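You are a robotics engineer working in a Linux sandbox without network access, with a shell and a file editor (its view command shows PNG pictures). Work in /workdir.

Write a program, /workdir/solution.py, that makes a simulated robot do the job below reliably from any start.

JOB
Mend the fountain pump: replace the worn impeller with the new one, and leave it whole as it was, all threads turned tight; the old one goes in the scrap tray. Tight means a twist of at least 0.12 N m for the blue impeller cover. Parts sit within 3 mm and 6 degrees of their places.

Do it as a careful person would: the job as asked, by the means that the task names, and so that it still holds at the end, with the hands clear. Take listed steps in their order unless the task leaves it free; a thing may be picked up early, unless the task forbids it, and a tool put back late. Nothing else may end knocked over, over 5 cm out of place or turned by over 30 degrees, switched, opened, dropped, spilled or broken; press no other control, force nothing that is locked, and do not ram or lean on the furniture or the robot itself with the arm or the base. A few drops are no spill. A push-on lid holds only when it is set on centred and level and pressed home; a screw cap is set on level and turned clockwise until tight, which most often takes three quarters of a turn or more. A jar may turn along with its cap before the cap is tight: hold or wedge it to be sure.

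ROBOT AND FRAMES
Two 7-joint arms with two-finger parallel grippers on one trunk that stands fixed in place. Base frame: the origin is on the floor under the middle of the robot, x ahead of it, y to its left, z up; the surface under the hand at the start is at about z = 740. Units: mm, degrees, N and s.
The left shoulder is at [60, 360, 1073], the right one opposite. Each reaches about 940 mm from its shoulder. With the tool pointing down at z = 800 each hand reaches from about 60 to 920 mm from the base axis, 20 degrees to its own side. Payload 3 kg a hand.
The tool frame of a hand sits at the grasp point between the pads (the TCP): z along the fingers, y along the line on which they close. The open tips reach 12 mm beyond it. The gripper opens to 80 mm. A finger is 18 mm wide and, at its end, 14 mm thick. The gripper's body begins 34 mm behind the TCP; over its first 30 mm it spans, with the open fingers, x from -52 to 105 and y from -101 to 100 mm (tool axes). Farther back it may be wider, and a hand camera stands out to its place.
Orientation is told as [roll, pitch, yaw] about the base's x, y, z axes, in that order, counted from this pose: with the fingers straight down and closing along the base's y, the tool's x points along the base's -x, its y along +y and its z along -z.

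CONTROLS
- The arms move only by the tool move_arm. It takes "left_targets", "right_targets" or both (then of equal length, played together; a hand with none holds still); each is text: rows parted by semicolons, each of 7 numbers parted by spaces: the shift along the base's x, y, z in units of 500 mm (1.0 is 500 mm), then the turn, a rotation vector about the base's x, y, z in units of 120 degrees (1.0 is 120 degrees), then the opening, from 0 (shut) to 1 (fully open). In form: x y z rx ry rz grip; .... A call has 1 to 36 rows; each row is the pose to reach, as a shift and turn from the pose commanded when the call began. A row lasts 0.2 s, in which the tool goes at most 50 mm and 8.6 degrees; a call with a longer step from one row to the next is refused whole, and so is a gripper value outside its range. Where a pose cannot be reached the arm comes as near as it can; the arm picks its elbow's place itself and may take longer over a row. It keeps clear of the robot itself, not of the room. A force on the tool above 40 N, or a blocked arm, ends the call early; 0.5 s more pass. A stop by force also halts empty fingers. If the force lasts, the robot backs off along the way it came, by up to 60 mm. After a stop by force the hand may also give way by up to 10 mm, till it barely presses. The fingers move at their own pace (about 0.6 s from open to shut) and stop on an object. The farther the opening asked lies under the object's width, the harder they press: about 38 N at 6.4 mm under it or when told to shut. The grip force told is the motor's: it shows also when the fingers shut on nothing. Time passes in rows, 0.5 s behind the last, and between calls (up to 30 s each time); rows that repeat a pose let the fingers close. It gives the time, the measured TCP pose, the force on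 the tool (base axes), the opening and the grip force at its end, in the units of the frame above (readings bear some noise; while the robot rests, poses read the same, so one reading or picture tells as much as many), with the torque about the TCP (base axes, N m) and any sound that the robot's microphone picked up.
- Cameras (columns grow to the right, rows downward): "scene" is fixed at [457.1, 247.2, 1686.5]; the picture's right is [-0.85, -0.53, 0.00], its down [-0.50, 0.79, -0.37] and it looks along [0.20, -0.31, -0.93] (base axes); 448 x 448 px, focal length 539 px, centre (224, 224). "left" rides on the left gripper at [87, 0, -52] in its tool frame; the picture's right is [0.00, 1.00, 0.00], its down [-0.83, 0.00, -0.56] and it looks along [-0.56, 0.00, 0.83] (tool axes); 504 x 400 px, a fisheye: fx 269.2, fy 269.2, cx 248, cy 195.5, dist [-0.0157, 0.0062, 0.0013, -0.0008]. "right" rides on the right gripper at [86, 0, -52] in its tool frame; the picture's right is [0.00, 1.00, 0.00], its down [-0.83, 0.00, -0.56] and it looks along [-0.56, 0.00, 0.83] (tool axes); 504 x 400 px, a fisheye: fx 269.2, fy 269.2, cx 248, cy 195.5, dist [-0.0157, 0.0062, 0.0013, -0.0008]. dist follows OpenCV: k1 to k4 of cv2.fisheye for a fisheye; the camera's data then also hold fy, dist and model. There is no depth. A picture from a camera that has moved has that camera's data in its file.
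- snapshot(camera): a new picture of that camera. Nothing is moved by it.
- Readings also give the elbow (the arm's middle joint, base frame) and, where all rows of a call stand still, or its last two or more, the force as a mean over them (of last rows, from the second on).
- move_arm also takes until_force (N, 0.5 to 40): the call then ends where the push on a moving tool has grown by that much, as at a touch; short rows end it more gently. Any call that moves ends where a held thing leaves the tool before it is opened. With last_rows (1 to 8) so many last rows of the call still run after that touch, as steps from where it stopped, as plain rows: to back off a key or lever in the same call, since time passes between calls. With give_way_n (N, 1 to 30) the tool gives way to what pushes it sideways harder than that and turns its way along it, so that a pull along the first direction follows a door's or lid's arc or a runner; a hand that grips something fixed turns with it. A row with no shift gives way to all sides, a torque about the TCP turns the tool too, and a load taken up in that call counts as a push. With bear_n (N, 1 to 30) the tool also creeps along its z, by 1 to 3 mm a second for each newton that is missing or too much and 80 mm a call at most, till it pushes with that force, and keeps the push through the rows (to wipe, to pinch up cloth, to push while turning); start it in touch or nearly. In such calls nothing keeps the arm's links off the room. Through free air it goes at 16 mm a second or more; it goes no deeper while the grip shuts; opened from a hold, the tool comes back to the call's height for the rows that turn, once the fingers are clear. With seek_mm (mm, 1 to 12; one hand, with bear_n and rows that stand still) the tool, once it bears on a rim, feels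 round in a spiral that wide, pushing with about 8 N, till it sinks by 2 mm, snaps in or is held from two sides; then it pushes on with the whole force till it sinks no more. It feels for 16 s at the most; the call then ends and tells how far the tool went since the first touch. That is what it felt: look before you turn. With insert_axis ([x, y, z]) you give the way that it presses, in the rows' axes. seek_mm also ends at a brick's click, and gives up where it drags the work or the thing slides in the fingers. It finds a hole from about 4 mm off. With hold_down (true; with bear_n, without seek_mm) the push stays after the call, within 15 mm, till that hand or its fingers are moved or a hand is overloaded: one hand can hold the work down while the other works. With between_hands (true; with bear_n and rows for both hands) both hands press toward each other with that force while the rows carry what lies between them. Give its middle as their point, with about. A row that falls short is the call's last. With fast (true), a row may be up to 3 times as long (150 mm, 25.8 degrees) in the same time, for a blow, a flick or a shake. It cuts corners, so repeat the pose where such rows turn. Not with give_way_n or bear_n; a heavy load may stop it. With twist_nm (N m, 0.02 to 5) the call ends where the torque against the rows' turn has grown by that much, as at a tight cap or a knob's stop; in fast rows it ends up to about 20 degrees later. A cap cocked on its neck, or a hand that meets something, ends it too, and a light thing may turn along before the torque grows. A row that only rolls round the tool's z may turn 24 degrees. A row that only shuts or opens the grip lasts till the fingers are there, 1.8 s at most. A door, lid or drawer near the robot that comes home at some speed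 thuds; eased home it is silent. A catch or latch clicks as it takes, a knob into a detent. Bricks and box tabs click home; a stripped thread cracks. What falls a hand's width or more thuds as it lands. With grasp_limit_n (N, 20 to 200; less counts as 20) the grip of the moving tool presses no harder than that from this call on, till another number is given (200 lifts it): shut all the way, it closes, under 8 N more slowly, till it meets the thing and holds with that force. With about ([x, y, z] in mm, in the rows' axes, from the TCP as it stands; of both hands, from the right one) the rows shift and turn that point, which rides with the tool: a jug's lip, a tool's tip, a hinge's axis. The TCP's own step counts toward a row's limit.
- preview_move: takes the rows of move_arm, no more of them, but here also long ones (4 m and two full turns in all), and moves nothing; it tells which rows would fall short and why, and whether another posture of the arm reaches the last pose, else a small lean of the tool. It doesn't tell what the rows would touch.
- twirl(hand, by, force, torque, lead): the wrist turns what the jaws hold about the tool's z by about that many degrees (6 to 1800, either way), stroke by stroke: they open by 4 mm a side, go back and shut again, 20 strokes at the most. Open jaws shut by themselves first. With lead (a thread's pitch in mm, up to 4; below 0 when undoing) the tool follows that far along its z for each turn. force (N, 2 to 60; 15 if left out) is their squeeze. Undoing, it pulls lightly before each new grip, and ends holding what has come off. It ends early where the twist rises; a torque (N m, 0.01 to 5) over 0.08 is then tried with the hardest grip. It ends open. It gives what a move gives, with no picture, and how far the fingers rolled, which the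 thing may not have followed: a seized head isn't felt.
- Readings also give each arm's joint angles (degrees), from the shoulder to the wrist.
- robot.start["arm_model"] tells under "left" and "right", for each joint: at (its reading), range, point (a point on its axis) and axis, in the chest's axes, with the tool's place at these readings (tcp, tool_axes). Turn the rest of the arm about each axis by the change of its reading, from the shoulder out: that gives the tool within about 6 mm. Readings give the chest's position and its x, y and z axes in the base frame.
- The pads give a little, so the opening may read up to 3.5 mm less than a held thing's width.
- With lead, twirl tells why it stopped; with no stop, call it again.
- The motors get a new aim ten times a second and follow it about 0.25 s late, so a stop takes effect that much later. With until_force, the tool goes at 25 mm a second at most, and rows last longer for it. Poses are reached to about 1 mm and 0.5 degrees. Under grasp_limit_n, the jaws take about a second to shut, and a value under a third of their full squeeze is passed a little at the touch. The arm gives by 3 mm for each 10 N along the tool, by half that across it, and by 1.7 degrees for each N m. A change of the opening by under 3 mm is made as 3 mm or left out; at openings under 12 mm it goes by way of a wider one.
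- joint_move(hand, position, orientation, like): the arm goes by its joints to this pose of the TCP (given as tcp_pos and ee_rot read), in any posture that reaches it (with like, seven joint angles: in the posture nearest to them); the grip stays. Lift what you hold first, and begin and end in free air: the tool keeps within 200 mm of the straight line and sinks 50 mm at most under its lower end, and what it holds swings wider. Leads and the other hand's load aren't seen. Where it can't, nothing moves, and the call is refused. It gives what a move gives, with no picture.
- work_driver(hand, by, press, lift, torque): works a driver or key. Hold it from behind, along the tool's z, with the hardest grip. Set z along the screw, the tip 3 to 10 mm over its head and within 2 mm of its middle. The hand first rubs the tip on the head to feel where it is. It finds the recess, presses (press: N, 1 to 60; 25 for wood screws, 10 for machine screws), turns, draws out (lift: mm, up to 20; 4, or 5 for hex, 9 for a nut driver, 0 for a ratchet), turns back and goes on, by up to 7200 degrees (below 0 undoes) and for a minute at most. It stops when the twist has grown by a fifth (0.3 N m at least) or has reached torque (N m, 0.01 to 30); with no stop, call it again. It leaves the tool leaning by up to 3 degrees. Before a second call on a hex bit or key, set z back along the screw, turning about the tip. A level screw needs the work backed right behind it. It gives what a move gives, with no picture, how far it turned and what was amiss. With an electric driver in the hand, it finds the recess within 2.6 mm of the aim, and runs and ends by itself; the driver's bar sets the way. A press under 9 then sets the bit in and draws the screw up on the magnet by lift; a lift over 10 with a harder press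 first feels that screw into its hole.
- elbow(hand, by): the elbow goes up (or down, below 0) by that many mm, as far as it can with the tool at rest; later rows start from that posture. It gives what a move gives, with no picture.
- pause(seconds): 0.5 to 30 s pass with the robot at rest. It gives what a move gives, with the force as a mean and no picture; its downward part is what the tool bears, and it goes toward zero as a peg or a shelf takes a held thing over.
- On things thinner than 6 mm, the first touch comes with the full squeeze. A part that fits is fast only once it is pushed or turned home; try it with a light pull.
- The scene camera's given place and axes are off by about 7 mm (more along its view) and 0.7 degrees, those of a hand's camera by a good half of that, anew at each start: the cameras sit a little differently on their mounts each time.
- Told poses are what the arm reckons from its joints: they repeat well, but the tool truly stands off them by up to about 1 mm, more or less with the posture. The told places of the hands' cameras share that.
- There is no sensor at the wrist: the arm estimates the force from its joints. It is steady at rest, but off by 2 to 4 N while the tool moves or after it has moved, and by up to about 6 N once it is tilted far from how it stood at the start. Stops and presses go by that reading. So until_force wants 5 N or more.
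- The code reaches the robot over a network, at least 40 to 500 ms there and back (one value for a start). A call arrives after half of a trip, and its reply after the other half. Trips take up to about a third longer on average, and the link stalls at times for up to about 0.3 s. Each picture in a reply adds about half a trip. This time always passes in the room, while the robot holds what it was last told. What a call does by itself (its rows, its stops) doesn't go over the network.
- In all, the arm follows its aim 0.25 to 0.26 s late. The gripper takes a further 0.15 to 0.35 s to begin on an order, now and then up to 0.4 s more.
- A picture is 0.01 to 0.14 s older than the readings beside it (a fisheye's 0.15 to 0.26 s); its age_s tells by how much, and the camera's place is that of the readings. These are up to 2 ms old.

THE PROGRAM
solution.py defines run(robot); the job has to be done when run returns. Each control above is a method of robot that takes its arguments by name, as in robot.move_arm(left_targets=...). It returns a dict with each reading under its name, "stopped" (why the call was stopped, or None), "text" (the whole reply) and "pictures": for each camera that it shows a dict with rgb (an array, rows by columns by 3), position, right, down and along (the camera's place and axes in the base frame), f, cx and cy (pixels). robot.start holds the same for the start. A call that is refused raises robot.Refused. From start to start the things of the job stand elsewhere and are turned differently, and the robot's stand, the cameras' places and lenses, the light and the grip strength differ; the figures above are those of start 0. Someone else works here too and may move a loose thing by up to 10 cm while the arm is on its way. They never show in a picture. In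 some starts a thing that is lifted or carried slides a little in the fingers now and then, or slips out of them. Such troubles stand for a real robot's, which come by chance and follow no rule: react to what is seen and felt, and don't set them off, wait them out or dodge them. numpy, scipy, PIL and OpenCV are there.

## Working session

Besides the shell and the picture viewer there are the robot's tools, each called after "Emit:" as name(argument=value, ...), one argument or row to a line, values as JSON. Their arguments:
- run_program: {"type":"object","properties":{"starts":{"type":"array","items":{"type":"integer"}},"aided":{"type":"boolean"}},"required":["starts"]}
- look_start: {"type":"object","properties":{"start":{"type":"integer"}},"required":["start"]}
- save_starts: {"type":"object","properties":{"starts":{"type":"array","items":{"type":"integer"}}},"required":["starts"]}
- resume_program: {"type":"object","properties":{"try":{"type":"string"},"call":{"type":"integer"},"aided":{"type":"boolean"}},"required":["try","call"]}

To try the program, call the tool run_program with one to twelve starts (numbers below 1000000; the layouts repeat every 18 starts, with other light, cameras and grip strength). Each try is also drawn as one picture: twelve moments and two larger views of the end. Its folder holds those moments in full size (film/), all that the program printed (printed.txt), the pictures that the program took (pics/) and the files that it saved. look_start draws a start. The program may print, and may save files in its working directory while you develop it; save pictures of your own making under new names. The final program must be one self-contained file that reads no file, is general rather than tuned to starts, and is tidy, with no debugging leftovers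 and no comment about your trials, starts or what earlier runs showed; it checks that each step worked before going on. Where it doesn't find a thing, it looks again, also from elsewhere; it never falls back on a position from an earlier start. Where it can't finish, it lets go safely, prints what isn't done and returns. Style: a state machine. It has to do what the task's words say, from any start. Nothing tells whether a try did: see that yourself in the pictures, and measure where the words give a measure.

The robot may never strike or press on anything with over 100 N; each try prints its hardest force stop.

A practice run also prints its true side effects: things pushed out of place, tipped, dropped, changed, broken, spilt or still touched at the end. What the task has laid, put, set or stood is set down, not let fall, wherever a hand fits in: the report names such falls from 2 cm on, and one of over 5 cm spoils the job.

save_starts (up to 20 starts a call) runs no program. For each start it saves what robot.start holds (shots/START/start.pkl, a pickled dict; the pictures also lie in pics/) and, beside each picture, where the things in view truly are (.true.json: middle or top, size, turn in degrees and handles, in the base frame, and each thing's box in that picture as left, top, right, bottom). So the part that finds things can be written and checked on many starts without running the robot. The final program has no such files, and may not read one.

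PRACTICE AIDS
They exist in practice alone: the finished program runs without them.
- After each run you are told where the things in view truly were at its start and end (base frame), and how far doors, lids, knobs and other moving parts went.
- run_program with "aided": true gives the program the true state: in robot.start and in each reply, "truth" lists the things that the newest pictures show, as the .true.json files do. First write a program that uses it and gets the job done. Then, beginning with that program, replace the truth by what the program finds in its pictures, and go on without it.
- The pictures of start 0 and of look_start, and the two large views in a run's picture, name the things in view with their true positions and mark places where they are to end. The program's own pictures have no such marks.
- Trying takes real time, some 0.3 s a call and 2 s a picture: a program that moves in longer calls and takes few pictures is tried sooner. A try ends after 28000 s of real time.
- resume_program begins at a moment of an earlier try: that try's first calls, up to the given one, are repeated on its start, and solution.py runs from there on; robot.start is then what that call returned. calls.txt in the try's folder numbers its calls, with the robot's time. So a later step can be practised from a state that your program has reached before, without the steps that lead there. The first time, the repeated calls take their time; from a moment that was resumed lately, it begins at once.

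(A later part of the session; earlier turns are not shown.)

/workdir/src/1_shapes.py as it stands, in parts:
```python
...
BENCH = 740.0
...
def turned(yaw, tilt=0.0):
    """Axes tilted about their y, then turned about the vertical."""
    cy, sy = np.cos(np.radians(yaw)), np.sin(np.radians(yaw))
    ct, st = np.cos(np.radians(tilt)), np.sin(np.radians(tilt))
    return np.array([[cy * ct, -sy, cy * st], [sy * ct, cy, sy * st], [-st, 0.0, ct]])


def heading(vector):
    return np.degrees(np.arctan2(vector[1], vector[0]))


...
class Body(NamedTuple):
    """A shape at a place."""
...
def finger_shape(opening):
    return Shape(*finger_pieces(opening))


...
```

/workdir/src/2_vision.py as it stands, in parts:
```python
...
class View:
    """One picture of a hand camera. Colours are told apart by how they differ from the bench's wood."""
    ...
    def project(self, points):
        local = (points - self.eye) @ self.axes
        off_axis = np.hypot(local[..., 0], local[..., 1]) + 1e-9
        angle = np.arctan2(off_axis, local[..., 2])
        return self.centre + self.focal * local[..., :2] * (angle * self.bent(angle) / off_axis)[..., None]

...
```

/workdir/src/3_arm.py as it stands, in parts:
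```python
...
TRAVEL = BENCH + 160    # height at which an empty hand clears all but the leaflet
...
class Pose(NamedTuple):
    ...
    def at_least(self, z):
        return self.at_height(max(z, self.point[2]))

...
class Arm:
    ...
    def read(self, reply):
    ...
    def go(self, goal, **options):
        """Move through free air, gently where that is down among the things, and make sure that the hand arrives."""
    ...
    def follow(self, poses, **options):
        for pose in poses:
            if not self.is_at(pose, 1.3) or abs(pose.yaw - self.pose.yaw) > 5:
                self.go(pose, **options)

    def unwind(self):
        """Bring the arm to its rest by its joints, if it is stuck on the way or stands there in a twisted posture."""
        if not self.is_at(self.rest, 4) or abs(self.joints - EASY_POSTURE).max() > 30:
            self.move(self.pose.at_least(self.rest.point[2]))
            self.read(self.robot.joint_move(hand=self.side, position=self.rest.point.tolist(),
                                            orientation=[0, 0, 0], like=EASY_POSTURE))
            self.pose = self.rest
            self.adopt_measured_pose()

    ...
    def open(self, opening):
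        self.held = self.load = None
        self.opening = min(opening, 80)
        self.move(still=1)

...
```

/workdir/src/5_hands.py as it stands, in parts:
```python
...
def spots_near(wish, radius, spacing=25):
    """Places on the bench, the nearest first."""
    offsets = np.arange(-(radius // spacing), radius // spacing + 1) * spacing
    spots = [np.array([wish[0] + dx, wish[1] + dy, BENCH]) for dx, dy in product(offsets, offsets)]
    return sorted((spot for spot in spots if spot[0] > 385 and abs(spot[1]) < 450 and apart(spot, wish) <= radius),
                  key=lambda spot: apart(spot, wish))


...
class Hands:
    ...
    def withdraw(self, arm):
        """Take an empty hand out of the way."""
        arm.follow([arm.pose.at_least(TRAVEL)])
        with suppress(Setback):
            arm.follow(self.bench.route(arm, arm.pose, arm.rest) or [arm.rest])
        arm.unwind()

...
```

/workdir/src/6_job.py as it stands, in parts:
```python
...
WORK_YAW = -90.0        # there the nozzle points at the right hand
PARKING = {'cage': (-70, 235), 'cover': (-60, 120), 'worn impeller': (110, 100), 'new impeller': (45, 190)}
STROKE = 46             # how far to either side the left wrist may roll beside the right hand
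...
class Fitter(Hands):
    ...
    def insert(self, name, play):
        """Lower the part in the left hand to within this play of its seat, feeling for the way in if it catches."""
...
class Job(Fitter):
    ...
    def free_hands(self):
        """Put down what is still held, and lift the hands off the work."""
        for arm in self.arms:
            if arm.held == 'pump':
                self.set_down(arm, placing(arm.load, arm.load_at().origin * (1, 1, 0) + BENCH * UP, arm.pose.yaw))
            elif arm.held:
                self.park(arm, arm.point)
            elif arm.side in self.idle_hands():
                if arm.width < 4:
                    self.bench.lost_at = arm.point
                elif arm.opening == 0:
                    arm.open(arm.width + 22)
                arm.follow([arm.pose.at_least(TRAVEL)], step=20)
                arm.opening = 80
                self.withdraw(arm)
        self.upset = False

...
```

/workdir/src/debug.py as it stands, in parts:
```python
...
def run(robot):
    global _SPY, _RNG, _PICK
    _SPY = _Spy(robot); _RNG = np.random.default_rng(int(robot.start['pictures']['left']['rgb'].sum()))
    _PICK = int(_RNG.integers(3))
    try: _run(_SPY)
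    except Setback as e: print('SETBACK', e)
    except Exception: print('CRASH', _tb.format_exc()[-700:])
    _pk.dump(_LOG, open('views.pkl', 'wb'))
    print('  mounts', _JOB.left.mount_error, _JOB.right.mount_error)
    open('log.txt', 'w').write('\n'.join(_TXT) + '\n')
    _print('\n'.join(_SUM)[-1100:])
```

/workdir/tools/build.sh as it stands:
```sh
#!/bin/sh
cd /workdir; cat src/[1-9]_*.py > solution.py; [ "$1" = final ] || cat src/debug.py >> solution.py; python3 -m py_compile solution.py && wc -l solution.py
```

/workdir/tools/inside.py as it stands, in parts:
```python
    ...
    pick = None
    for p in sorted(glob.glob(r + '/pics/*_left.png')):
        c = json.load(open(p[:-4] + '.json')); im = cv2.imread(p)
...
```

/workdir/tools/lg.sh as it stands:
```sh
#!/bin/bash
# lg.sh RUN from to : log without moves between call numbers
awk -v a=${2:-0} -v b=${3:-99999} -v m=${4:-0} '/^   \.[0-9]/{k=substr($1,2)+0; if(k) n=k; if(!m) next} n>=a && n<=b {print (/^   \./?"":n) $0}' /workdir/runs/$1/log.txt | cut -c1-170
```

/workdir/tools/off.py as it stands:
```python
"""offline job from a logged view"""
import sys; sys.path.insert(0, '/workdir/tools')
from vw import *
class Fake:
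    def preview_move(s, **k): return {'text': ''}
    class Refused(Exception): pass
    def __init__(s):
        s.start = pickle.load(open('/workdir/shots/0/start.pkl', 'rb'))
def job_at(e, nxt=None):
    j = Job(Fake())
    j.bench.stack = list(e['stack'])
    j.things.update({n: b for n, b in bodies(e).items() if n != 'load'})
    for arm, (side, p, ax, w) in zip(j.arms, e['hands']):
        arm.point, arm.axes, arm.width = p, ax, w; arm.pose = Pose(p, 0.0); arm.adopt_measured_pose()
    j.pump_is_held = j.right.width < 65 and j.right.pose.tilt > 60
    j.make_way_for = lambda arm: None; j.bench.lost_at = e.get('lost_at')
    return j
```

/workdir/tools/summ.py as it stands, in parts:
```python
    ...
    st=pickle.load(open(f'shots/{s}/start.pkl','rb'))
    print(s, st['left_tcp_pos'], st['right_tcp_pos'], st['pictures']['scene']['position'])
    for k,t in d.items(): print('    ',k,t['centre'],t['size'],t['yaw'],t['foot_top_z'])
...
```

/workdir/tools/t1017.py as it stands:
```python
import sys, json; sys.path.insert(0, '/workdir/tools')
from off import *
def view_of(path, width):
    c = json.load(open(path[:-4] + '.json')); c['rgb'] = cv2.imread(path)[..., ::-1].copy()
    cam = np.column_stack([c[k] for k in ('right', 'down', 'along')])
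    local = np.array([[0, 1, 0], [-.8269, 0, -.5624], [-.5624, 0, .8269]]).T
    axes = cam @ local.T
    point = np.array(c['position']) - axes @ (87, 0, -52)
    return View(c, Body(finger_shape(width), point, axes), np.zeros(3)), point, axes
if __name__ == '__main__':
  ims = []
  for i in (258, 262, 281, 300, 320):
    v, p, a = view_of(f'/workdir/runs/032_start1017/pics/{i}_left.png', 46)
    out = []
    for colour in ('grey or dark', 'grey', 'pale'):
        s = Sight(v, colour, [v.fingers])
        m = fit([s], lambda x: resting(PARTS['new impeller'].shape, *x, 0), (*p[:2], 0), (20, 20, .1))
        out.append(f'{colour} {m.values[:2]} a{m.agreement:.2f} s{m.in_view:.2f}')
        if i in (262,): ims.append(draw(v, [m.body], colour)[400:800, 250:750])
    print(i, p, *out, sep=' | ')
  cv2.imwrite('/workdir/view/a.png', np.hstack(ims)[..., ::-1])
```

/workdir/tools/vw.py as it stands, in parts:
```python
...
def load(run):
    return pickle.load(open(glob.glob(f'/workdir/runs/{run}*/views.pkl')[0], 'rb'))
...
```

Emit:
run_program(
  starts=[2004,3,7,12],
  aided=true,
)

```text
start 2004: the program ran to its end; ended at 168 s after 129 calls; force stops 0; side effects: none; picture: runs/035_start2004/film.png
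truly, at the start (base frame, mm): fountain pump middle [663.0, 135.0, 784.0], turned -139.0 degrees; new impeller middle [761.0, 177.0, 773.0], turned 80.0 degrees; blue impeller cover middle [680.0, 149.0, 810.0], turned -139.0 degrees; grey strainer cage middle [680.0, 149.0, 819.0], turned -139.0 degrees; scrap tray top [710.0, -235.0, 744.0], turned -90.0 degrees; scrap tray middle [710.0, -235.0, 757.0], turned -90.0 degrees
truly, at the end (base frame, mm): fountain pump middle [480.0, 18.0, 784.0], turned -90.0 degrees; new impeller middle [761.0, 177.0, 773.0], turned 80.0 degrees; blue impeller cover middle [480.0, 40.0, 810.0], turned -90.0 degrees; grey strainer cage middle [313.0, 276.0, 761.0], turned -91.0 degrees; worn impeller middle [480.0, 41.0, 799.0], turned -90.0 degrees; scrap tray top [710.0, -235.0, 744.0], turned -90.0 degrees; scrap tray middle [710.0, -235.0, 757.0], turned -90.0 degrees
@71 take_off_cage: the left hand did not get to its pose
@75 free_hands: the left hand did not get to its pose
@79 free_hands: the left hand did not get to its pose
@83 free_hands: the left hand did not get to its pose
@87 free_hands: the left hand did not get to its pose
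@91 free_hands: the left hand did not get to its pose
@95 free_hands: the left hand did not get to its pose
@99 free_hands: the left hand did not get to its pose
@103 free_hands: the left hand did not get to its pose
@107 free_hands: the left hand did not get to its pose
@111 free_hands: the left hand did not get to its pose
@115 free_hands: the left hand did not get to its pose
@119 free_hands: the left hand did not get to its pose
@127 Not done: fitting the new impeller snapping the cage on scrapping the worn impeller putting the pump back the last look

start 3: the program ran to its end; ended at 858 s after 488 calls; force stops 0; side effects: none; picture: runs/035_start3/film.png
truly, at the start (base frame, mm): fountain pump middle [686.0, -125.0, 784.0], turned -112.0 degrees; new impeller middle [724.0, 10.0, 773.0], turned -26.0 degrees; blue impeller cover middle [694.0, -104.0, 810.0], turned -112.0 degrees; grey strainer cage middle [694.0, -104.0, 819.0], turned -112.0 degrees; scrap tray top [710.0, -335.0, 744.0], turned -90.0 degrees; scrap tray middle [710.0, -335.0, 757.0], turned -90.0 degrees
truly, at the end (base frame, mm): fountain pump middle [686.0, -124.0, 784.0], turned -113.0 degrees; blue impeller cover middle [695.0, -103.0, 810.0], turned 169.0 degrees; grey strainer cage middle [695.0, -103.0, 819.0], turned 152.0 degrees; worn impeller middle [711.0, -338.0, 777.0], turned -90.0 degrees; scrap tray top [710.0, -335.0, 744.0], turned -90.0 degrees; scrap tray middle [710.0, -335.0, 757.0], turned -90.0 degrees
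@76 TEST parked cage [313. 276. 768.]
@129 TEST parked cover [312.  150.  756.5]
@175 put_in_new: the new impeller slipped out of the fingers
@332 put_on_cage: the cage slipped out of the fingers
@363 put_on_cage: the cage slipped out of the fingers
@468 The pump is mended.

start 7: the program ran to its end; ended at 200 s after 131 calls; force stops 0; side effects: none; picture: runs/035_start7/film.png
truly, at the start (base frame, mm): fountain pump middle [720.0, -85.0, 784.0], turned -32.0 degrees; new impeller middle [727.0, 59.0, 773.0], turned 85.0 degrees; blue impeller cover middle [701.0, -73.0, 810.0], turned -32.0 degrees; grey strainer cage middle [701.0, -73.0, 819.0], turned -32.0 degrees; scrap tray top [760.0, -335.0, 744.0], turned -90.0 degrees; scrap tray middle [760.0, -335.0, 757.0], turned -90.0 degrees
truly, at the end (base frame, mm): fountain pump middle [480.0, 18.0, 784.0], turned -90.0 degrees; new impeller middle [727.0, 59.0, 773.0], turned 85.0 degrees; blue impeller cover middle [480.0, 40.0, 810.0], turned -90.0 degrees; grey strainer cage middle [312.0, 275.0, 761.0], turned -90.0 degrees; worn impeller middle [480.0, 40.0, 799.0], turned -90.0 degrees; scrap tray top [760.0, -335.0, 744.0], turned -90.0 degrees; scrap tray middle [760.0, -335.0, 757.0], turned -90.0 degrees
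@73 take_off_cage: the left hand did not get to its pose
@77 free_hands: the left hand did not get to its pose
@81 free_hands: the left hand did not get to its pose
@85 free_hands: the left hand did not get to its pose
@89 free_hands: the left hand did not get to its pose
@93 free_hands: the left hand did not get to its pose
@97 free_hands: the left hand did not get to its pose
@101 free_hands: the left hand did not get to its pose
@105 free_hands: the left hand did not get to its pose
@109 free_hands: the left hand did not get to its pose
@113 free_hands: the left hand did not get to its pose
@117 free_hands: the left hand did not get to its pose
@121 free_hands: the left hand did not get to its pose
@129 Not done: fitting the new impeller snapping the cage on scrapping the worn impeller putting the pump back the last look

start 12: the program ran to its end; ended at 633 s after 382 calls; force stops 1, the hardest at 40 N; side effects: fp cover on the floor; fp cage on the floor; picture: runs/035_start12/film.png
truly, at the start (base frame, mm): fountain pump middle [748.0, 35.0, 784.0], turned -157.0 degrees; new impeller middle [850.0, -5.0, 773.0], turned -173.0 degrees; blue impeller cover middle [769.0, 44.0, 810.0], turned -157.0 degrees; grey strainer cage middle [769.0, 44.0, 819.0], turned -157.0 degrees; scrap tray top [810.0, -285.0, 744.0], turned -90.0 degrees; scrap tray middle [810.0, -285.0, 757.0], turned -90.0 degrees
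truly, at the end (base frame, mm): fountain pump middle [477.0, 17.0, 784.0], turned -91.0 degrees; new impeller middle [850.0, -5.0, 773.0], turned -173.0 degrees; worn impeller middle [477.0, 39.0, 799.0], turned -91.0 degrees; scrap tray top [810.0, -285.0, 744.0], turned -90.0 degrees
@68 take_off_cage: the cage is no longer in its place
@147 take_off_cover: the cover is no longer in its place
@228 search: cannot find the cover
@308 search: cannot find the cover
@376 search: cannot find the cover
@379 Not done: fitting the new impeller screwing the cover on tight snapping the cage on scrapping the worn impeller putting the pump back the last look
```

```bash
cd /workdir && tools/lg.sh 035_start2004 60 80 1; tail -12 runs/035_start2004/log.txt | cut -c1-170; echo; tools/lg.sh 035_start3 66 90 1 | head -24;  grep -n "pick" runs/035_start3/log.txt | cut -c1-150
```

```text
   .60 t100 l 3r [479 41 835.6] [0.1 0 -89.8] w57.7 F[0.3 0 -1.4] T0.0   ['heard: pop']
   .61 t102 l 4r [478.4 41.2 875.3] [0.1 0.1 -89.8] w58.1 F[-0.5 0.2 0.3] T-0.11   
   .62 t103 l 4r [478.3 131.1 875.1] [-0.2 0.1 -89.9] w58.1 F[-0.7 0.8 -0.6] T0.03   
   .63 t107 l 10r [478.7 130.5 785.1] [-0.2 0.1 -90] w58.1 F[-1 1.1 1.3] T0.13 until_force=12  
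   .64 t110 l 9r [312.4 275.6 784.9] [-0.2 -0.2 -90.3] w58.1 F[0.4 -0.9 -0.8] T-0.02   
64  put cage [313.  276.  768.1] yaw -90 tilt 0
   .65 t113 l 10r [312.9 275.9 766.9] [-0.2 -0.2 -90.3] w58.1 F[0 0.4 -0.2] T0.05 until_force=6 the force on the tool changed by as much as wa 
   .66 t114 l 2r [313.1 276.1 766.8] [-0.2 -0.2 -90.3] w58.1 F[-0.6 -0.5 -0.7] T-0.01 until_force=6 the force on the tool changed by as much as wa 
   .67 t115 l 2r [312.9 276 767] [-0.1 -0.2 -90.3] w79.9 F[-0.8 -0.2 -1] T-0.03   
   .68 t116 l 4r [313 276.3 792.9] [0.3 -0.4 -90.3] w79.9 F[-0.5 -0.1 -0.8] T-0.01   
   .69 t117 l 2r [313.1 276.1 792.8] [0.2 -0.4 -90.3] w79.9 F[-0.6 -0.3 -0.5] T-0.05   
69  elbow left [-16.   5.  19. 174. -50.   2. -37.] None
   .71 t119 l 2r [313.1 276.1 792.8] [0.2 -0.4 -90.3] w79.9 F[-0.4 -0.4 -0.7] T-0.05   
71take_off_cage: the left hand did not get to its pose
71== free_hands
   .72 t119 l 6r [313.1 276.1 792.8] [0.2 -0.4 -90.3] w79.9 F[-0.5 -0.2 -0.5] T-0.05   
   .73 t120 l 6r [313.1 276.1 792.8] [0.2 -0.4 -90.3] w79.9 F[-0.6 -0.3 -0.5] T-0.05   
73  elbow left [-16.   5.  19. 174. -50.   2. -37.] None
   .75 t122 l 6r [313.1 276.1 792.8] [0.2 -0.4 -90.3] w79.9 F[-0.4 -0.2 -0.7] T-0.04   
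75free_hands: the left hand did not get to its pose
75== free_hands
   .76 t123 l 6r [313.1 276.1 792.8] [0.2 -0.4 -90.3] w79.9 F[-0.5 -0.1 -0.6] T-0.04   
   .77 t123 l 6r [313.1 276.1 792.8] [0.2 -0.4 -90.3] w79.9 F[-0.5 -0.2 -0.6] T-0.05   
77  elbow left [-16.   5.  19. 174. -50.   2. -37.] None
   .79 t125 l 6r [313.1 276.1 792.8] [0.2 -0.4 -90.3] w79.9 F[-0.5 0 -0.7] T-0.04   
79free_hands: the left hand did not get to its pose
79== free_hands
   .80 t126 l 6r [313.1 276.1 792.8] [0.2 -0.4 -90.3] w79.9 F[-0.5 -0.2 -0.7] T-0.04   
== free_hands
   .120 t158 l 2r [313.1 276.1 792.8] [0.2 -0.4 -90.3] w79.9 F[-0.4 -0.2 -0.6] T-0.03   
   .121 t159 l 3r [313.1 276.1 792.8] [0.2 -0.4 -90.3] w79.9 F[-0.5 -0.2 -0.6] T-0.04   
   .122 t160 l 3r [313.1 276.1 792.8] [0.2 -0.4 -90.3] w79.9 F[-0.5 -0.2 -0.7] T-0.03   
  elbow left [-16.   5.  19. 174. -50.   2. -37.] None
   .124 t161 l 3r [313.1 276.1 792.8] [0.2 -0.4 -90.3] w79.9 F[-0.5 -0.3 -0.7] T-0.03   
   .125 t163 r 2r [480.1 -19.3 781.7] [0.2 70.9 -90.1] w79.9 F[-0.43 -1.57 -0.72] T-0.02   
   .126 t164 r 3r [480.7 -19.4 900.9] [0 70.7 -90.4] w79.9 F[-0.6 -1 -0.1] T-0.04   
   .127 t168 r 15r [419.6 -381 1000.2] [0.3 -0.1 0.3] w79.9 F[0.2 2.1 -1.1] T0.05   
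   .0 rest right [  1. -28.  -5. 158.  -3.  50.  -2.]
Not done: fitting the new impeller snapping the cage on scrapping the worn impeller putting the pump back the last look
  mounts [ 3.8  1.6 -5.1] [-4.5  5.3  6.4]

   .66 t126 l 9r [312.9 275.9 782.6] [0 -0.3 -90] w58.0 F[0.4 0.6 1.4] T-0.01   
66  put cage [313. 276. 768.] yaw -90 tilt -0
   .67 t129 l 10r [313.3 275.6 768.4] [0.1 -0.4 -90] w58.0 F[0.9 0.4 -0.6] T-0.08 until_force=6 the force on the tool changed by as much as wa 
   .68 t130 l 3r [313.1 275.4 768.1] [0.1 -0.4 -90] w58.0 F[0.4 0.2 0.2] T-0.06 until_force=6 the force on the tool changed by as much as wa 
   .69 t132 l 2r [313.1 275.4 768] [0 -0.4 -90] w80.0 F[0.3 0.4 0.2] T-0.06   
   .70 t136 l 4r [312.8 275.6 833.4] [-0.2 -0.4 -90] w80.0 F[0 0.3 -1.8] T-0.04   
70  see cage v[10] q0.77/0.77 n1  err [-0.2  0.1  0. ] tilt 0/0 true [313 276 761] shade42=0.99
   .73 t139 l 2r [312.8 275.4 899.6] [-0.2 -0.3 -90] w80.0 F[-0.4 1.2 -1.3] T-0.07   
   .74 t142 l 12r [419.8 381 999.7] [-0.4 0.3 0.6] w80.0 F[-0.5 0.3 -0.1] T-0.07   
   .75 t143 l 1r [419.7 380.6 999.6] [-0.3 0.2 0.3] w80.0 F[-0.93 0.02 0.16] T-0.09   
75  joint_move left [ -1. -28.  -2. 158.  -1.  50.  -2.] None
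   .0 rest left [ -1. -28.  -2. 158.  -1.  50.  -2.]
75TEST parked cage [313. 276. 768.]
75== search
   .77 t150 l 8r [370.3 207 940.6] [0.1 35.1 -50.3] w80.0 F[-1 1 0.5] T-0.27   
   .80 t155 l 13r [370.5 345.6 939.7] [0.4 35.1 50.4] w80.0 F[-0.6 -1.7 1.6] T-0.17   
80  top cage [11 12] q0.00 [478.4  40.7 740. ] False true [313 276 761]
80  see cage v[11 12] q0.84/0.84 n14  err [ 0.4 -0.4  0. ] tilt 0/0 true [313 276 761] shade42=1.03
80== take_off_cover
   .83 t159 r 2r [476.7 -17.2 780.5] [-0.3 71 -90.7] w66.0 F[0.47 -0.6 2.05] T0.07   
   .84 t161 r 3r [476.9 -17.5 780.5] [-0.1 71 -90.6] w58.0 F[0.57 0.07 3.37] T0.02   
   .85 t164 l 14r [478.4 39.9 900.1] [0.2 0.2 -50.1] w80.0 F[-1.1 2.3 0.5] T-0.12   
   .88 t169 l 11r [478.7 40.2 900] [0.2 0.1 -130] w80.0 F[-0.7 0.5 0] T-0.11   
88  top cover [13 14] q0.83 [477.8  39.  739.7] True true [478 39 810]
19:  pick pump left [ 692.6 -105.2  826. ] yaw -75 tilt 0 body yaw -112 tilt 0
159:  pick new impeller left [723.9   8.1 800. ] yaw -45 tilt 0 body yaw -5 tilt 0
185:  pick new impeller left [410.2 179.2 761.1] yaw -28 tilt -5 body yaw 152 tilt 86
210:  pick new impeller left [524.3 229.  800. ] yaw -60 tilt 0 body yaw -120 tilt 0
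239:  pick cover left [311.3 151.2 756.5] yaw -45 tilt 0 body yaw 3 tilt 0
305:  pick cage left [312.7 276.2 770.4] yaw -30 tilt 20 body yaw -1 tilt 0
331:  pick cage left [340.8 290.  768. ] yaw -60 tilt 0 body yaw 6 tilt 0
361:  pick cage left [468.7 176.8 768. ] yaw -60 tilt 0 body yaw -9 tilt 0
390:  pick worn impeller right [586.9 138.  800. ] yaw 0 tilt 0 body yaw -89 tilt 0
418:  pick pump left [479.   33.1 826. ] yaw -45 tilt 0 body yaw -90 tilt 0
```

View /workdir/runs/035_start12/film.png

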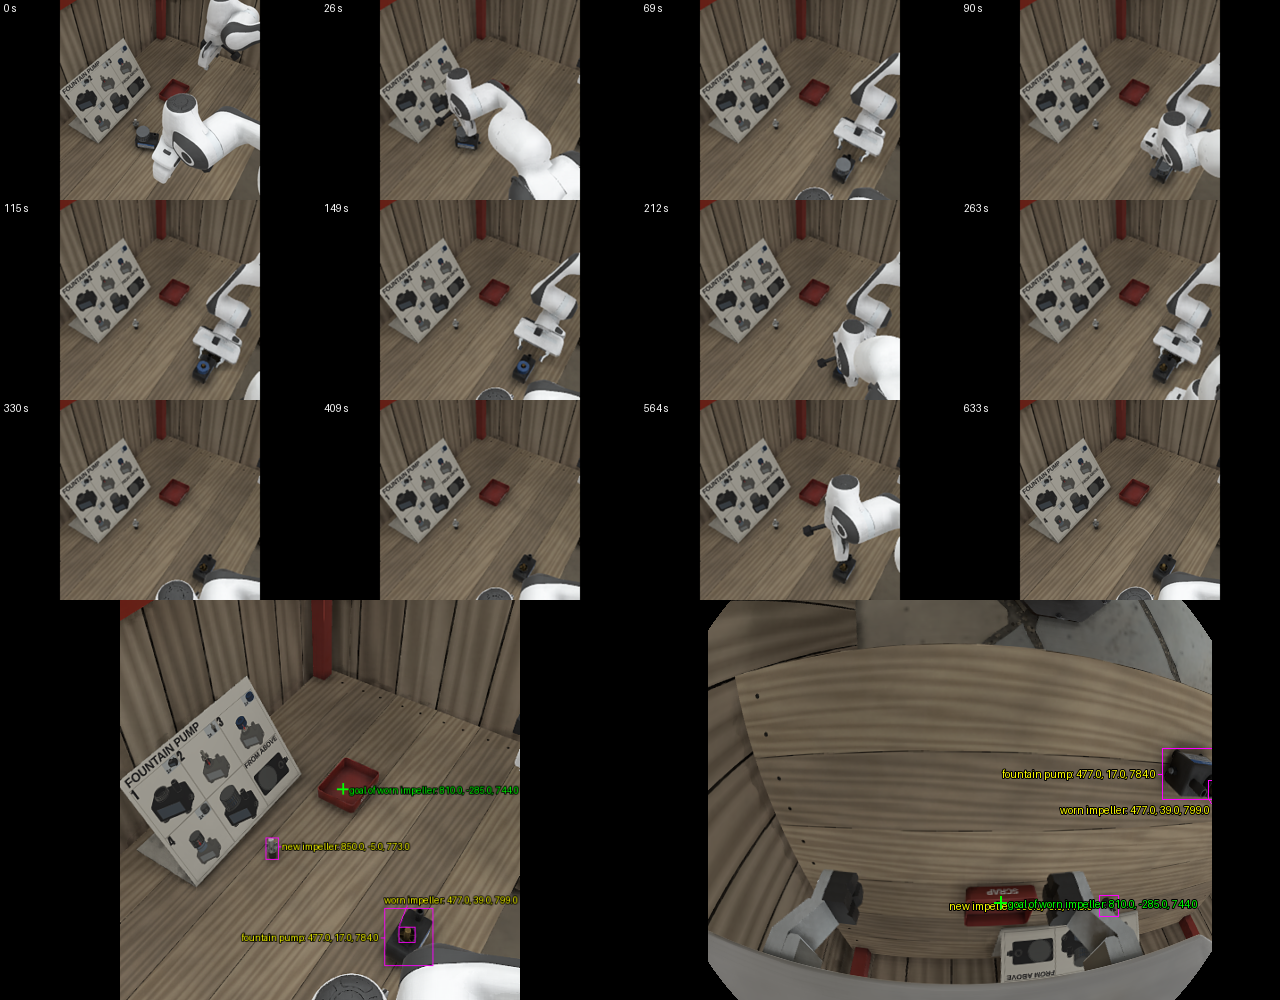

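```bash
cd /workdir; tools/lg.sh 035_start12 58 76 1 | cut -c1-150; grep -n "cage" runs/035_start12/log.txt | sed -n 1,14p | cut -c1-150
```

```text
   .58 t102 l 3r [478.1 39.9 840.2] [0.1 0.1 -90] w57.8 F[-1.2 0.2 -2.4] T-0.08   ['heard: pop']
   .59 t103 l 3r [477.5 40.4 876.1] [0.1 0.2 -90] w58.0 F[-2.7 -0.3 -1.7] T-0.05   
   .60 t104 l 4r [478.3 131.5 876] [-0.1 0.3 -90] w58.0 F[-0.4 -0.2 0.2] T0.05   
   .61 t109 l 10r [478.9 130.9 781.8] [-0.2 0.3 -90] w58.0 F[-0.3 -0.5 -0.3] T0.13 until_force=12  
   .62 t112 l 9r [313.3 276.7 781.9] [-0.1 0.4 -90] w58.0 F[0.4 -0.1 -1] T0.08   
62  put cage [313.  276.  768.1] yaw -90 tilt 0
   .63 t114 l 10r [313.2 275.6 768.2] [-0.1 0.3 -90.1] w58.0 F[0.1 -0.6 0.2] T0.08 until_force=6 the force on the tool changed by as much as wa 
   .64 t115 l 3r [312.9 276.1 767.8] [-0.1 0.3 -90] w58.0 F[-1.4 -1.3 0.6] T0.12 until_force=6 the force on the tool changed by as much as wa 
   .65 t116 l 2r [313.1 276.1 768.1] [-0.1 0.3 -90] w80.0 F[-2.1 -0.6 0.4] T0.25   ['heard: thud']
   .66 t120 l 4r [313 277.2 833] [0.1 -0.1 -90] w80.0 F[-1.2 -0.6 -0.2] T-0.13   ['heard: thud']
66  see cage v[10] q0.13/0.24 n15 NOT FOUND err [574.7  59.  748. ] tilt 90/180 true [-269 282 21]
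66take_off_cage: the cage is no longer in its place
66== free_hands
   .69 t123 l 4r [312.7 276.3 900.6] [0.2 -0.1 -90] w80.0 F[-2 0.4 0.3] T-0.13   
   .70 t126 l 12r [420 380.9 1000.2] [0.1 -0.2 0.3] w80.0 F[-1.9 0.9 0.5] T0.04   
   .71 t127 l 1r [419.7 380.6 1000.1] [0.1 -0.3 0.1] w80.0 F[-1.63 1.28 0.78] T0.05   
71  joint_move left [ -1. -28.  -2. 158.  -1.  50.  -2.] None
   .0 rest left [ -1. -28.  -2. 158.  -1.  50.  -2.]
71== search
   .73 t134 l 8r [370.7 207.6 939.9] [0.5 35 -49.7] w80.0 F[0.6 0.6 -0.5] T0.1   
   .76 t139 l 13r [370.8 345.3 939.4] [0.4 35 50.6] w80.0 F[-2.6 -0.7 -1.3] T0.03   
76  top cage [11 12] q0.00 [477.8  40.6 740. ] False true [-269 282 21]
76  see cage v[11 12] q0.21/0.30 n14 NOT FOUND err [ 586.1 -120.5  748. ] tilt 90/180 true [-269 282 21]
35:== take_off_cage
46:  top cage [8 9] q0.88 [477.8  40.6 738.8] True true [479 40 819]
62:  put cage [313.  276.  768.1] yaw -90 tilt 0
67:  see cage v[10] q0.13/0.24 n15 NOT FOUND err [574.7  59.  748. ] tilt 90/180 true [-269 282 21]
68:take_off_cage: the cage is no longer in its place
78:  top cage [11 12] q0.00 [477.8  40.6 740. ] False true [-269 282 21]
79:  see cage v[11 12] q0.21/0.30 n14 NOT FOUND err [ 586.1 -120.5  748. ] tilt 90/180 true [-269 282 21]
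81:  top cage [12 13] q0.00 [482.3  39.7 740. ] False true [-269 282 21]
82:  see cage v[12 13] q0.23/0.24 n7 NOT FOUND err [581.2 -96.8 748. ] tilt 90/180 true [-269 282 21]
89:  top cage [13 14] q0.19 [508.4  44.7 735.6] False true [-269 282 21]
90:  see cage v[13 14] q0.00/0.00 n7 NOT FOUND err [ 748.4 -299.5  748. ] tilt 90/180 true [-269 282 21]
94:  top cage [14 15] q0.26 [463.   39.6 737.7] False true [-269 282 21]
95:  see cage v[14 15] q0.00/0.00 n0 NOT FOUND no truth
100:  top cage [15 16] q0.31 [470.   27.4 723.9] False true [-269 282 21]
```

```bash
cd /workdir && cat > tools/edge.py <<'EOF'
"""top view of the bench's front from the first hand pictures"""
import sys, glob, json; sys.path.insert(0, '/workdir/tools')
from t1017 import *
tiles = []
for s in range(18):
    d = pickle.load(open(f'/workdir/shots/{s}/start.pkl', 'rb'))
    tr = [json.load(open(f)) for f in glob.glob(f'/workdir/shots/{s}/pics/*scene.true.json')]
    c = d['pictures']['right']; 
    v = View(c, Body(finger_shape(80), np.array(d['right_tcp_pos']), turned(0, 180)), np.zeros(3))
    X, Y = np.meshgrid(np.arange(500, 100, -2.), np.arange(100, -100, -2.), indexing='ij')
    px = v.project(np.dstack([X, Y + d['right_tcp_pos'][1], np.full_like(X, BENCH)])).astype(np.float32)
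    t = cv2.remap(c['rgb'], px[..., 0], px[..., 1], cv2.INTER_LINEAR)
    for x in (400, 300, 200): t[(500 - x) // 2, :20] = (255, 0, 0)
    cv2.putText(t, str(s), (40, 15), 0, 0.5, (255, 255, 0), 1); tiles.append(t)
im = np.vstack([np.hstack(tiles[:9]), np.hstack(tiles[9:])])
cv2.imwrite('/workdir/view/a.png', cv2.resize(im, None, fx=1.5, fy=1.5)[..., ::-1])
EOF
python3 tools/edge.py
```

```text
(no output)
```

View /workdir/view/a.png

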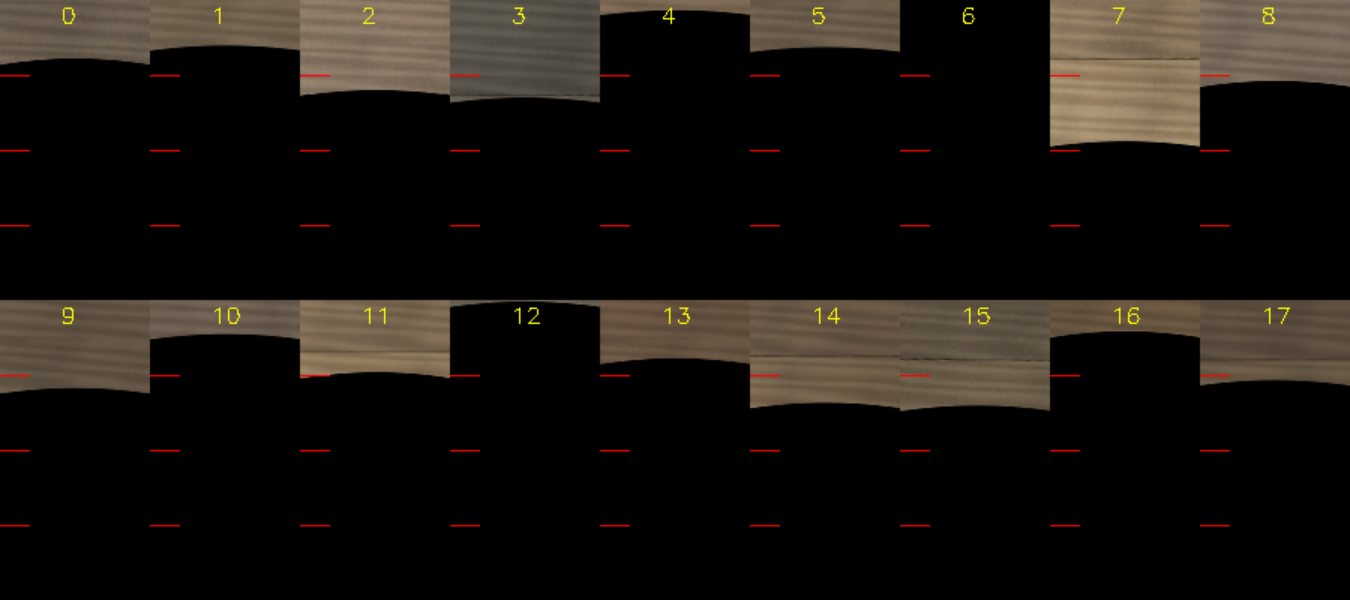

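```bash
cd /workdir && cat > tools/edge.py <<'EOF'
"""top view of the bench's front from the calibration pictures"""
import sys, glob, json; sys.path.insert(0, '/workdir/tools')
from t1017 import *
tiles = []
for s in range(1000, 1018):
    r = glob.glob(f'/workdir/runs/03[12]_start{s}')[0]
    p = sorted(glob.glob(r + '/pics/*_left.png'))[1]
    v, pt, ax = view_of(p, 80)
    X, Y = np.meshgrid(np.arange(500, 200, -1.), np.arange(600, 100, -3.4), indexing='ij')
    px = v.project(np.dstack([X, Y, np.full_like(X, BENCH)])).astype(np.float32)
    t = cv2.remap(v.picture['rgb'], px[..., 0], px[..., 1], cv2.INTER_LINEAR)
    for x in (400, 350, 300, 250): t[500 - x, :20] = (255, 0, 0); cv2.putText(t, str(x), (22, 504 - x), 0, 0.35, (255, 0, 0), 1)
    cv2.putText(t, str(s % 18), (60, 15), 0, 0.5, (255, 255, 0), 1); tiles.append(t)
im = np.vstack([np.hstack(tiles[:9]), np.hstack(tiles[9:])])
cv2.imwrite('/workdir/view/a.png', im[..., ::-1])
EOF
python3 tools/edge.py
```

```text
(no output)
```

View /workdir/view/a.png

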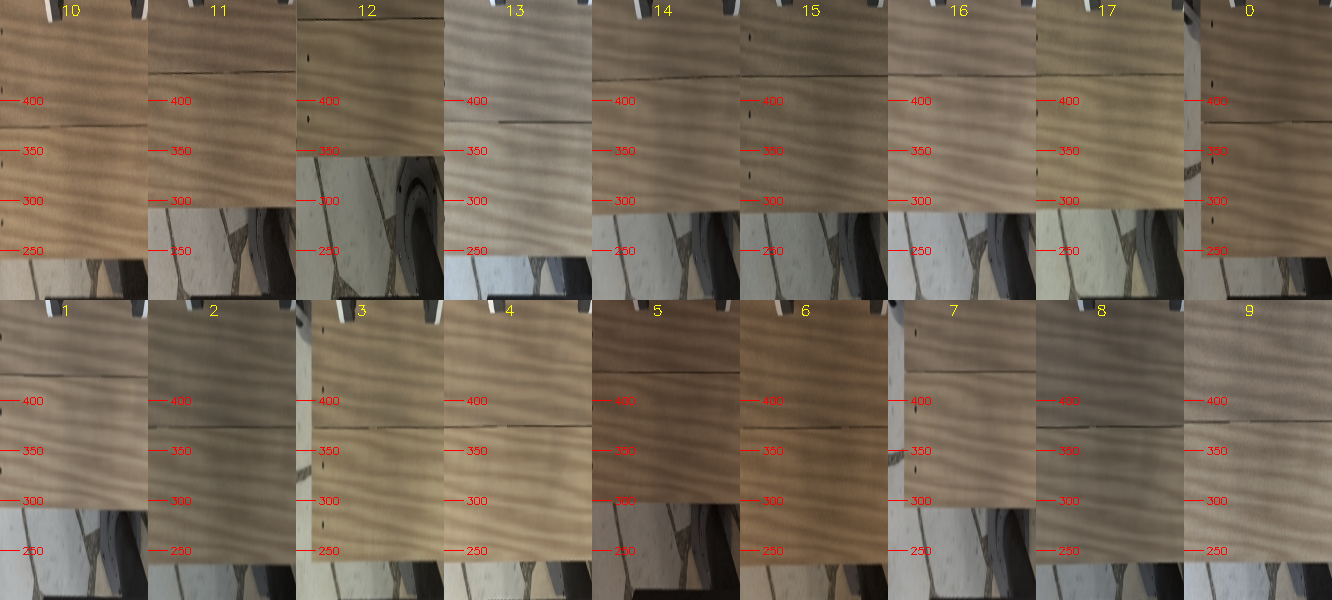

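```bash
cd /workdir && python3 - <<'EOF'
def sub(path, old, new):
    s = open(path).read()
    assert s.count(old) == 1, (path, old, s.count(old))
    open(path, 'w').write(s.replace(old, new))

sub('src/3_arm.py', '''    def unwind(self):''', '''    def rise(self):
        """Lift the empty hand clear of the things. Close to the shoulder it can do so only on an outward slant."""
        above = self.pose.at_least(TRAVEL)
        try:
            self.follow([above], step=25)
        except Setback:
            outward = turned(heading(self.point - self.shoulder)) @ (60, 0, 0)
            self.go(above._replace(point=above.point + outward), step=25)

    def unwind(self):''')
sub('src/5_hands.py', '''        arm.follow([arm.pose.at_least(TRAVEL)])
        with suppress''', '''        arm.rise()
        with suppress''')
sub('src/6_job.py', '''                arm.follow([arm.pose.at_least(TRAVEL)], step=20)
''', '''                arm.rise()
''')
sub('src/5_hands.py', 'spot[0] > 385', 'spot[0] > 400')
sub('src/6_job.py', "PARKING = {'cage': (-70, 235), 'cover': (-60, 120), 'worn impeller': (110, 100), 'new impeller': (45, 190)}",
    "PARKING = {'cage': (-20, 250), 'cover': (-55, 120), 'worn impeller': (110, 100), 'new impeller': (85, 205)}")
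EOF
tools/build.sh && python3 -c "import solution"
```

```text
1785 solution.py
```

Emit:
run_program(
  starts=[2004,4,9,13,8,10],
  aided=true,
)

```text
start 2004: the program ran to its end; ended at 234 s after 200 calls; force stops 0; side effects: none; picture: runs/036_start2004/film.png
truly, at the start (base frame, mm): fountain pump middle [663.0, 135.0, 784.0], turned -139.0 degrees; new impeller middle [761.0, 177.0, 773.0], turned 80.0 degrees; blue impeller cover middle [680.0, 149.0, 810.0], turned -139.0 degrees; grey strainer cage middle [680.0, 149.0, 819.0], turned -139.0 degrees; scrap tray top [710.0, -235.0, 744.0], turned -90.0 degrees; scrap tray middle [710.0, -235.0, 757.0], turned -90.0 degrees
truly, at the end (base frame, mm): fountain pump middle [481.0, 17.0, 784.0], turned -91.0 degrees; new impeller middle [761.0, 177.0, 773.0], turned 80.0 degrees; blue impeller cover middle [481.0, 39.0, 810.0], turned -91.0 degrees; grey strainer cage middle [313.0, 277.0, 761.0], turned -90.0 degrees; worn impeller middle [482.0, 39.0, 799.0], turned -81.0 degrees; scrap tray top [710.0, -235.0, 744.0], turned -90.0 degrees; scrap tray middle [710.0, -235.0, 757.0], turned -90.0 degrees
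@30 bring_pump: the left hand did not get to its pose
@89 take_off_cage: the left hand did not get to its pose
@97 free_hands: the left hand did not get to its pose
@105 free_hands: the left hand did not get to its pose
@113 free_hands: the left hand did not get to its pose
@121 free_hands: the left hand did not get to its pose
@129 free_hands: the left hand did not get to its pose
@137 free_hands: the left hand did not get to its pose
@145 free_hands: the left hand did not get to its pose
@153 free_hands: the left hand did not get to its pose
@161 free_hands: the left hand did not get to its pose
@169 free_hands: the left hand did not get to its pose
@177 free_hands: the left hand did not get to its pose
@185 free_hands: the left hand did not get to its pose
@197 Not done: fitting the new impeller snapping the cage on scrapping the worn impeller putting the pump back the last look

start 4: the program ran to its end; ended at 216 s after 181 calls; force stops 0; side effects: none; picture: runs/036_start4/film.png
truly, at the start (base frame, mm): fountain pump middle [731.0, 115.0, 784.0], turned -114.0 degrees; new impeller middle [870.0, 254.0, 773.0], turned -125.0 degrees; blue impeller cover middle [740.0, 136.0, 810.0], turned -114.0 degrees; grey strainer cage middle [740.0, 136.0, 819.0], turned -114.0 degrees; scrap tray top [710.0, -135.0, 744.0], turned -90.0 degrees; scrap tray middle [710.0, -135.0, 757.0], turned -90.0 degrees; leaflet middle [930.0, -15.0, 873.0], turned -85.0 degrees
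truly, at the end (base frame, mm): fountain pump middle [479.0, 18.0, 784.0], turned -89.0 degrees; new impeller middle [870.0, 254.0, 773.0], turned -125.0 degrees; blue impeller cover middle [479.0, 41.0, 810.0], turned -89.0 degrees; grey strainer cage middle [339.0, 390.0, 761.0], turned -90.0 degrees; worn impeller middle [479.0, 41.0, 799.0], turned -89.0 degrees; scrap tray top [710.0, -135.0, 744.0], turned -90.0 degrees
@71 take_off_cage: the left hand did not get to its pose
@79 free_hands: the left hand did not get to its pose
@87 free_hands: the left hand did not get to its pose
@95 free_hands: the left hand did not get to its pose
@103 free_hands: the left hand did not get to its pose
@111 free_hands: the left hand did not get to its pose
@119 free_hands: the left hand did not get to its pose
@127 free_hands: the left hand did not get to its pose
@135 free_hands: the left hand did not get to its pose
@143 free_hands: the left hand did not get to its pose
@151 free_hands: the left hand did not get to its pose
@159 free_hands: the left hand did not get to its pose
@167 free_hands: the left hand did not get to its pose
@179 Not done: fitting the new impeller snapping the cage on scrapping the worn impeller putting the pump back the last look

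start 9: the program ran to its end; ended at 209 s after 179 calls; force stops 0; side effects: none; picture: runs/036_start9/film.png
truly, at the start (base frame, mm): fountain pump middle [563.0, 57.0, 784.0], turned -141.0 degrees; new impeller middle [680.0, 62.0, 773.0], turned -120.0 degrees; blue impeller cover middle [580.0, 71.0, 810.0], turned -141.0 degrees; grey strainer cage middle [580.0, 71.0, 819.0], turned -141.0 degrees; scrap tray top [710.0, -185.0, 744.0], turned -90.0 degrees; scrap tray middle [710.0, -185.0, 757.0], turned -90.0 degrees
truly, at the end (base frame, mm): fountain pump middle [481.0, 17.0, 784.0], turned -91.0 degrees; new impeller middle [680.0, 62.0, 773.0], turned -120.0 degrees; blue impeller cover middle [481.0, 40.0, 810.0], turned -91.0 degrees; grey strainer cage middle [339.0, 391.0, 761.0], turned -90.0 degrees; worn impeller middle [481.0, 40.0, 799.0], turned -91.0 degrees; scrap tray top [710.0, -185.0, 744.0], turned -90.0 degrees; scrap tray middle [710.0, -185.0, 757.0], turned -90.0 degrees
@69 take_off_cage: the left hand did not get to its pose
@77 free_hands: the left hand did not get to its pose
@85 free_hands: the left hand did not get to its pose
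@93 free_hands: the left hand did not get to its pose
@101 free_hands: the left hand did not get to its pose
@109 free_hands: the left hand did not get to its pose
@117 free_hands: the left hand did not get to its pose
@125 free_hands: the left hand did not get to its pose
@133 free_hands: the left hand did not get to its pose
@141 free_hands: the left hand did not get to its pose
@149 free_hands: the left hand did not get to its pose
@157 free_hands: the left hand did not get to its pose
@165 free_hands: the left hand did not get to its pose
@177 Not done: fitting the new impeller snapping the cage on scrapping the worn impeller putting the pump back the last look

start 13: the program ran to its end; ended at 226 s after 181 calls; force stops 0; side effects: none; picture: runs/036_start13/film.png
truly, at the start (base frame, mm): fountain pump middle [664.0, -14.0, 784.0], turned -89.0 degrees; new impeller middle [651.0, 80.0, 773.0], turned -51.0 degrees; blue impeller cover middle [663.0, 9.0, 810.0], turned -89.0 degrees; grey strainer cage middle [663.0, 9.0, 819.0], turned -89.0 degrees; scrap tray top [710.0, -235.0, 744.0], turned -90.0 degrees; scrap tray middle [710.0, -235.0, 757.0], turned -90.0 degrees; leaflet middle [890.0, 75.0, 873.0], turned -93.0 degrees
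truly, at the end (base frame, mm): fountain pump middle [481.0, 17.0, 784.0], turned -91.0 degrees; new impeller middle [651.0, 80.0, 773.0], turned -51.0 degrees; blue impeller cover middle [481.0, 40.0, 810.0], turned -91.0 degrees; grey strainer cage middle [313.0, 277.0, 761.0], turned -90.0 degrees; worn impeller middle [481.0, 40.0, 799.0], turned -91.0 degrees; scrap tray top [710.0, -235.0, 744.0], turned -90.0 degrees; scrap tray middle [710.0, -235.0, 757.0], turned -90.0 degrees
@71 take_off_cage: the left hand did not get to its pose
@79 free_hands: the left hand did not get to its pose
@87 free_hands: the left hand did not get to its pose
@95 free_hands: the left hand did not get to its pose
@103 free_hands: the left hand did not get to its pose
@111 free_hands: the left hand did not get to its pose
@119 free_hands: the left hand did not get to its pose
@127 free_hands: the left hand did not get to its pose
@135 free_hands: the left hand did not get to its pose
@143 free_hands: the left hand did not get to its pose
@151 free_hands: the left hand did not get to its pose
@159 free_hands: the left hand did not get to its pose
@167 free_hands: the left hand did not get to its pose
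@179 Not done: fitting the new impeller snapping the cage on scrapping the worn impeller putting the pump back the last look

start 8: the program ran to its end; ended at 770 s after 462 calls; force stops 1, the hardest at 40 N; side effects: none; picture: runs/036_start8/film.png
truly, at the start (base frame, mm): fountain pump middle [690.0, 62.0, 784.0], turned -109.0 degrees; new impeller middle [631.0, 187.0, 773.0], turned 148.0 degrees; blue impeller cover middle [697.0, 84.0, 810.0], turned -109.0 degrees; grey strainer cage middle [697.0, 84.0, 819.0], turned -109.0 degrees; scrap tray top [710.0, -135.0, 744.0], turned -90.0 degrees; scrap tray middle [710.0, -135.0, 757.0], turned -90.0 degrees
truly, at the end (base frame, mm): fountain pump middle [690.0, 61.0, 784.0], turned -110.0 degrees; blue impeller cover middle [698.0, 83.0, 810.0], turned -132.0 degrees; grey strainer cage middle [698.0, 83.0, 819.0], turned -62.0 degrees; worn impeller middle [711.0, -134.0, 777.0], turned -121.0 degrees; scrap tray top [710.0, -135.0, 744.0], turned -90.0 degrees
@62 take_off_cage: the cage slipped out of the fingers
@106 take_off_cover: the cover slipped out of the fingers
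@138 take_off_cover: the cover slipped out of the fingers
@158 take_out_worn: the worn impeller slipped out of the fingers
@446 The pump is mended.

start 10: the program ran to its end; ended at 203 s after 181 calls; force stops 0; side effects: none; picture: runs/036_start10/film.png
truly, at the start (base frame, mm): fountain pump middle [584.0, 68.0, 784.0], turned -120.0 degrees; new impeller middle [699.0, 59.0, 773.0], turned 147.0 degrees; blue impeller cover middle [595.0, 87.0, 810.0], turned -120.0 degrees; grey strainer cage middle [595.0, 87.0, 819.0], turned -120.0 degrees; scrap tray top [710.0, -235.0, 744.0], turned -90.0 degrees; scrap tray middle [710.0, -235.0, 757.0], turned -90.0 degrees
truly, at the end (base frame, mm): fountain pump middle [479.0, 16.0, 784.0], turned -90.0 degrees; new impeller middle [699.0, 59.0, 773.0], turned 147.0 degrees; blue impeller cover middle [479.0, 39.0, 810.0], turned -90.0 degrees; grey strainer cage middle [313.0, 276.0, 761.0], turned -90.0 degrees; worn impeller middle [479.0, 39.0, 799.0], turned -90.0 degrees; scrap tray top [710.0, -235.0, 744.0], turned -90.0 degrees; scrap tray middle [710.0, -235.0, 757.0], turned -90.0 degrees
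@71 take_off_cage: the left hand did not get to its pose
@79 free_hands: the left hand did not get to its pose
@87 free_hands: the left hand did not get to its pose
@95 free_hands: the left hand did not get to its pose
@103 free_hands: the left hand did not get to its pose
@111 free_hands: the left hand did not get to its pose
@119 free_hands: the left hand did not get to its pose
@127 free_hands: the left hand did not get to its pose
@135 free_hands: the left hand did not get to its pose
@143 free_hands: the left hand did not get to its pose
@151 free_hands: the left hand did not get to its pose
@159 free_hands: the left hand did not get to its pose
@167 free_hands: the left hand did not get to its pose
@179 Not done: fitting the new impeller snapping the cage on scrapping the worn impeller putting the pump back the last look
```

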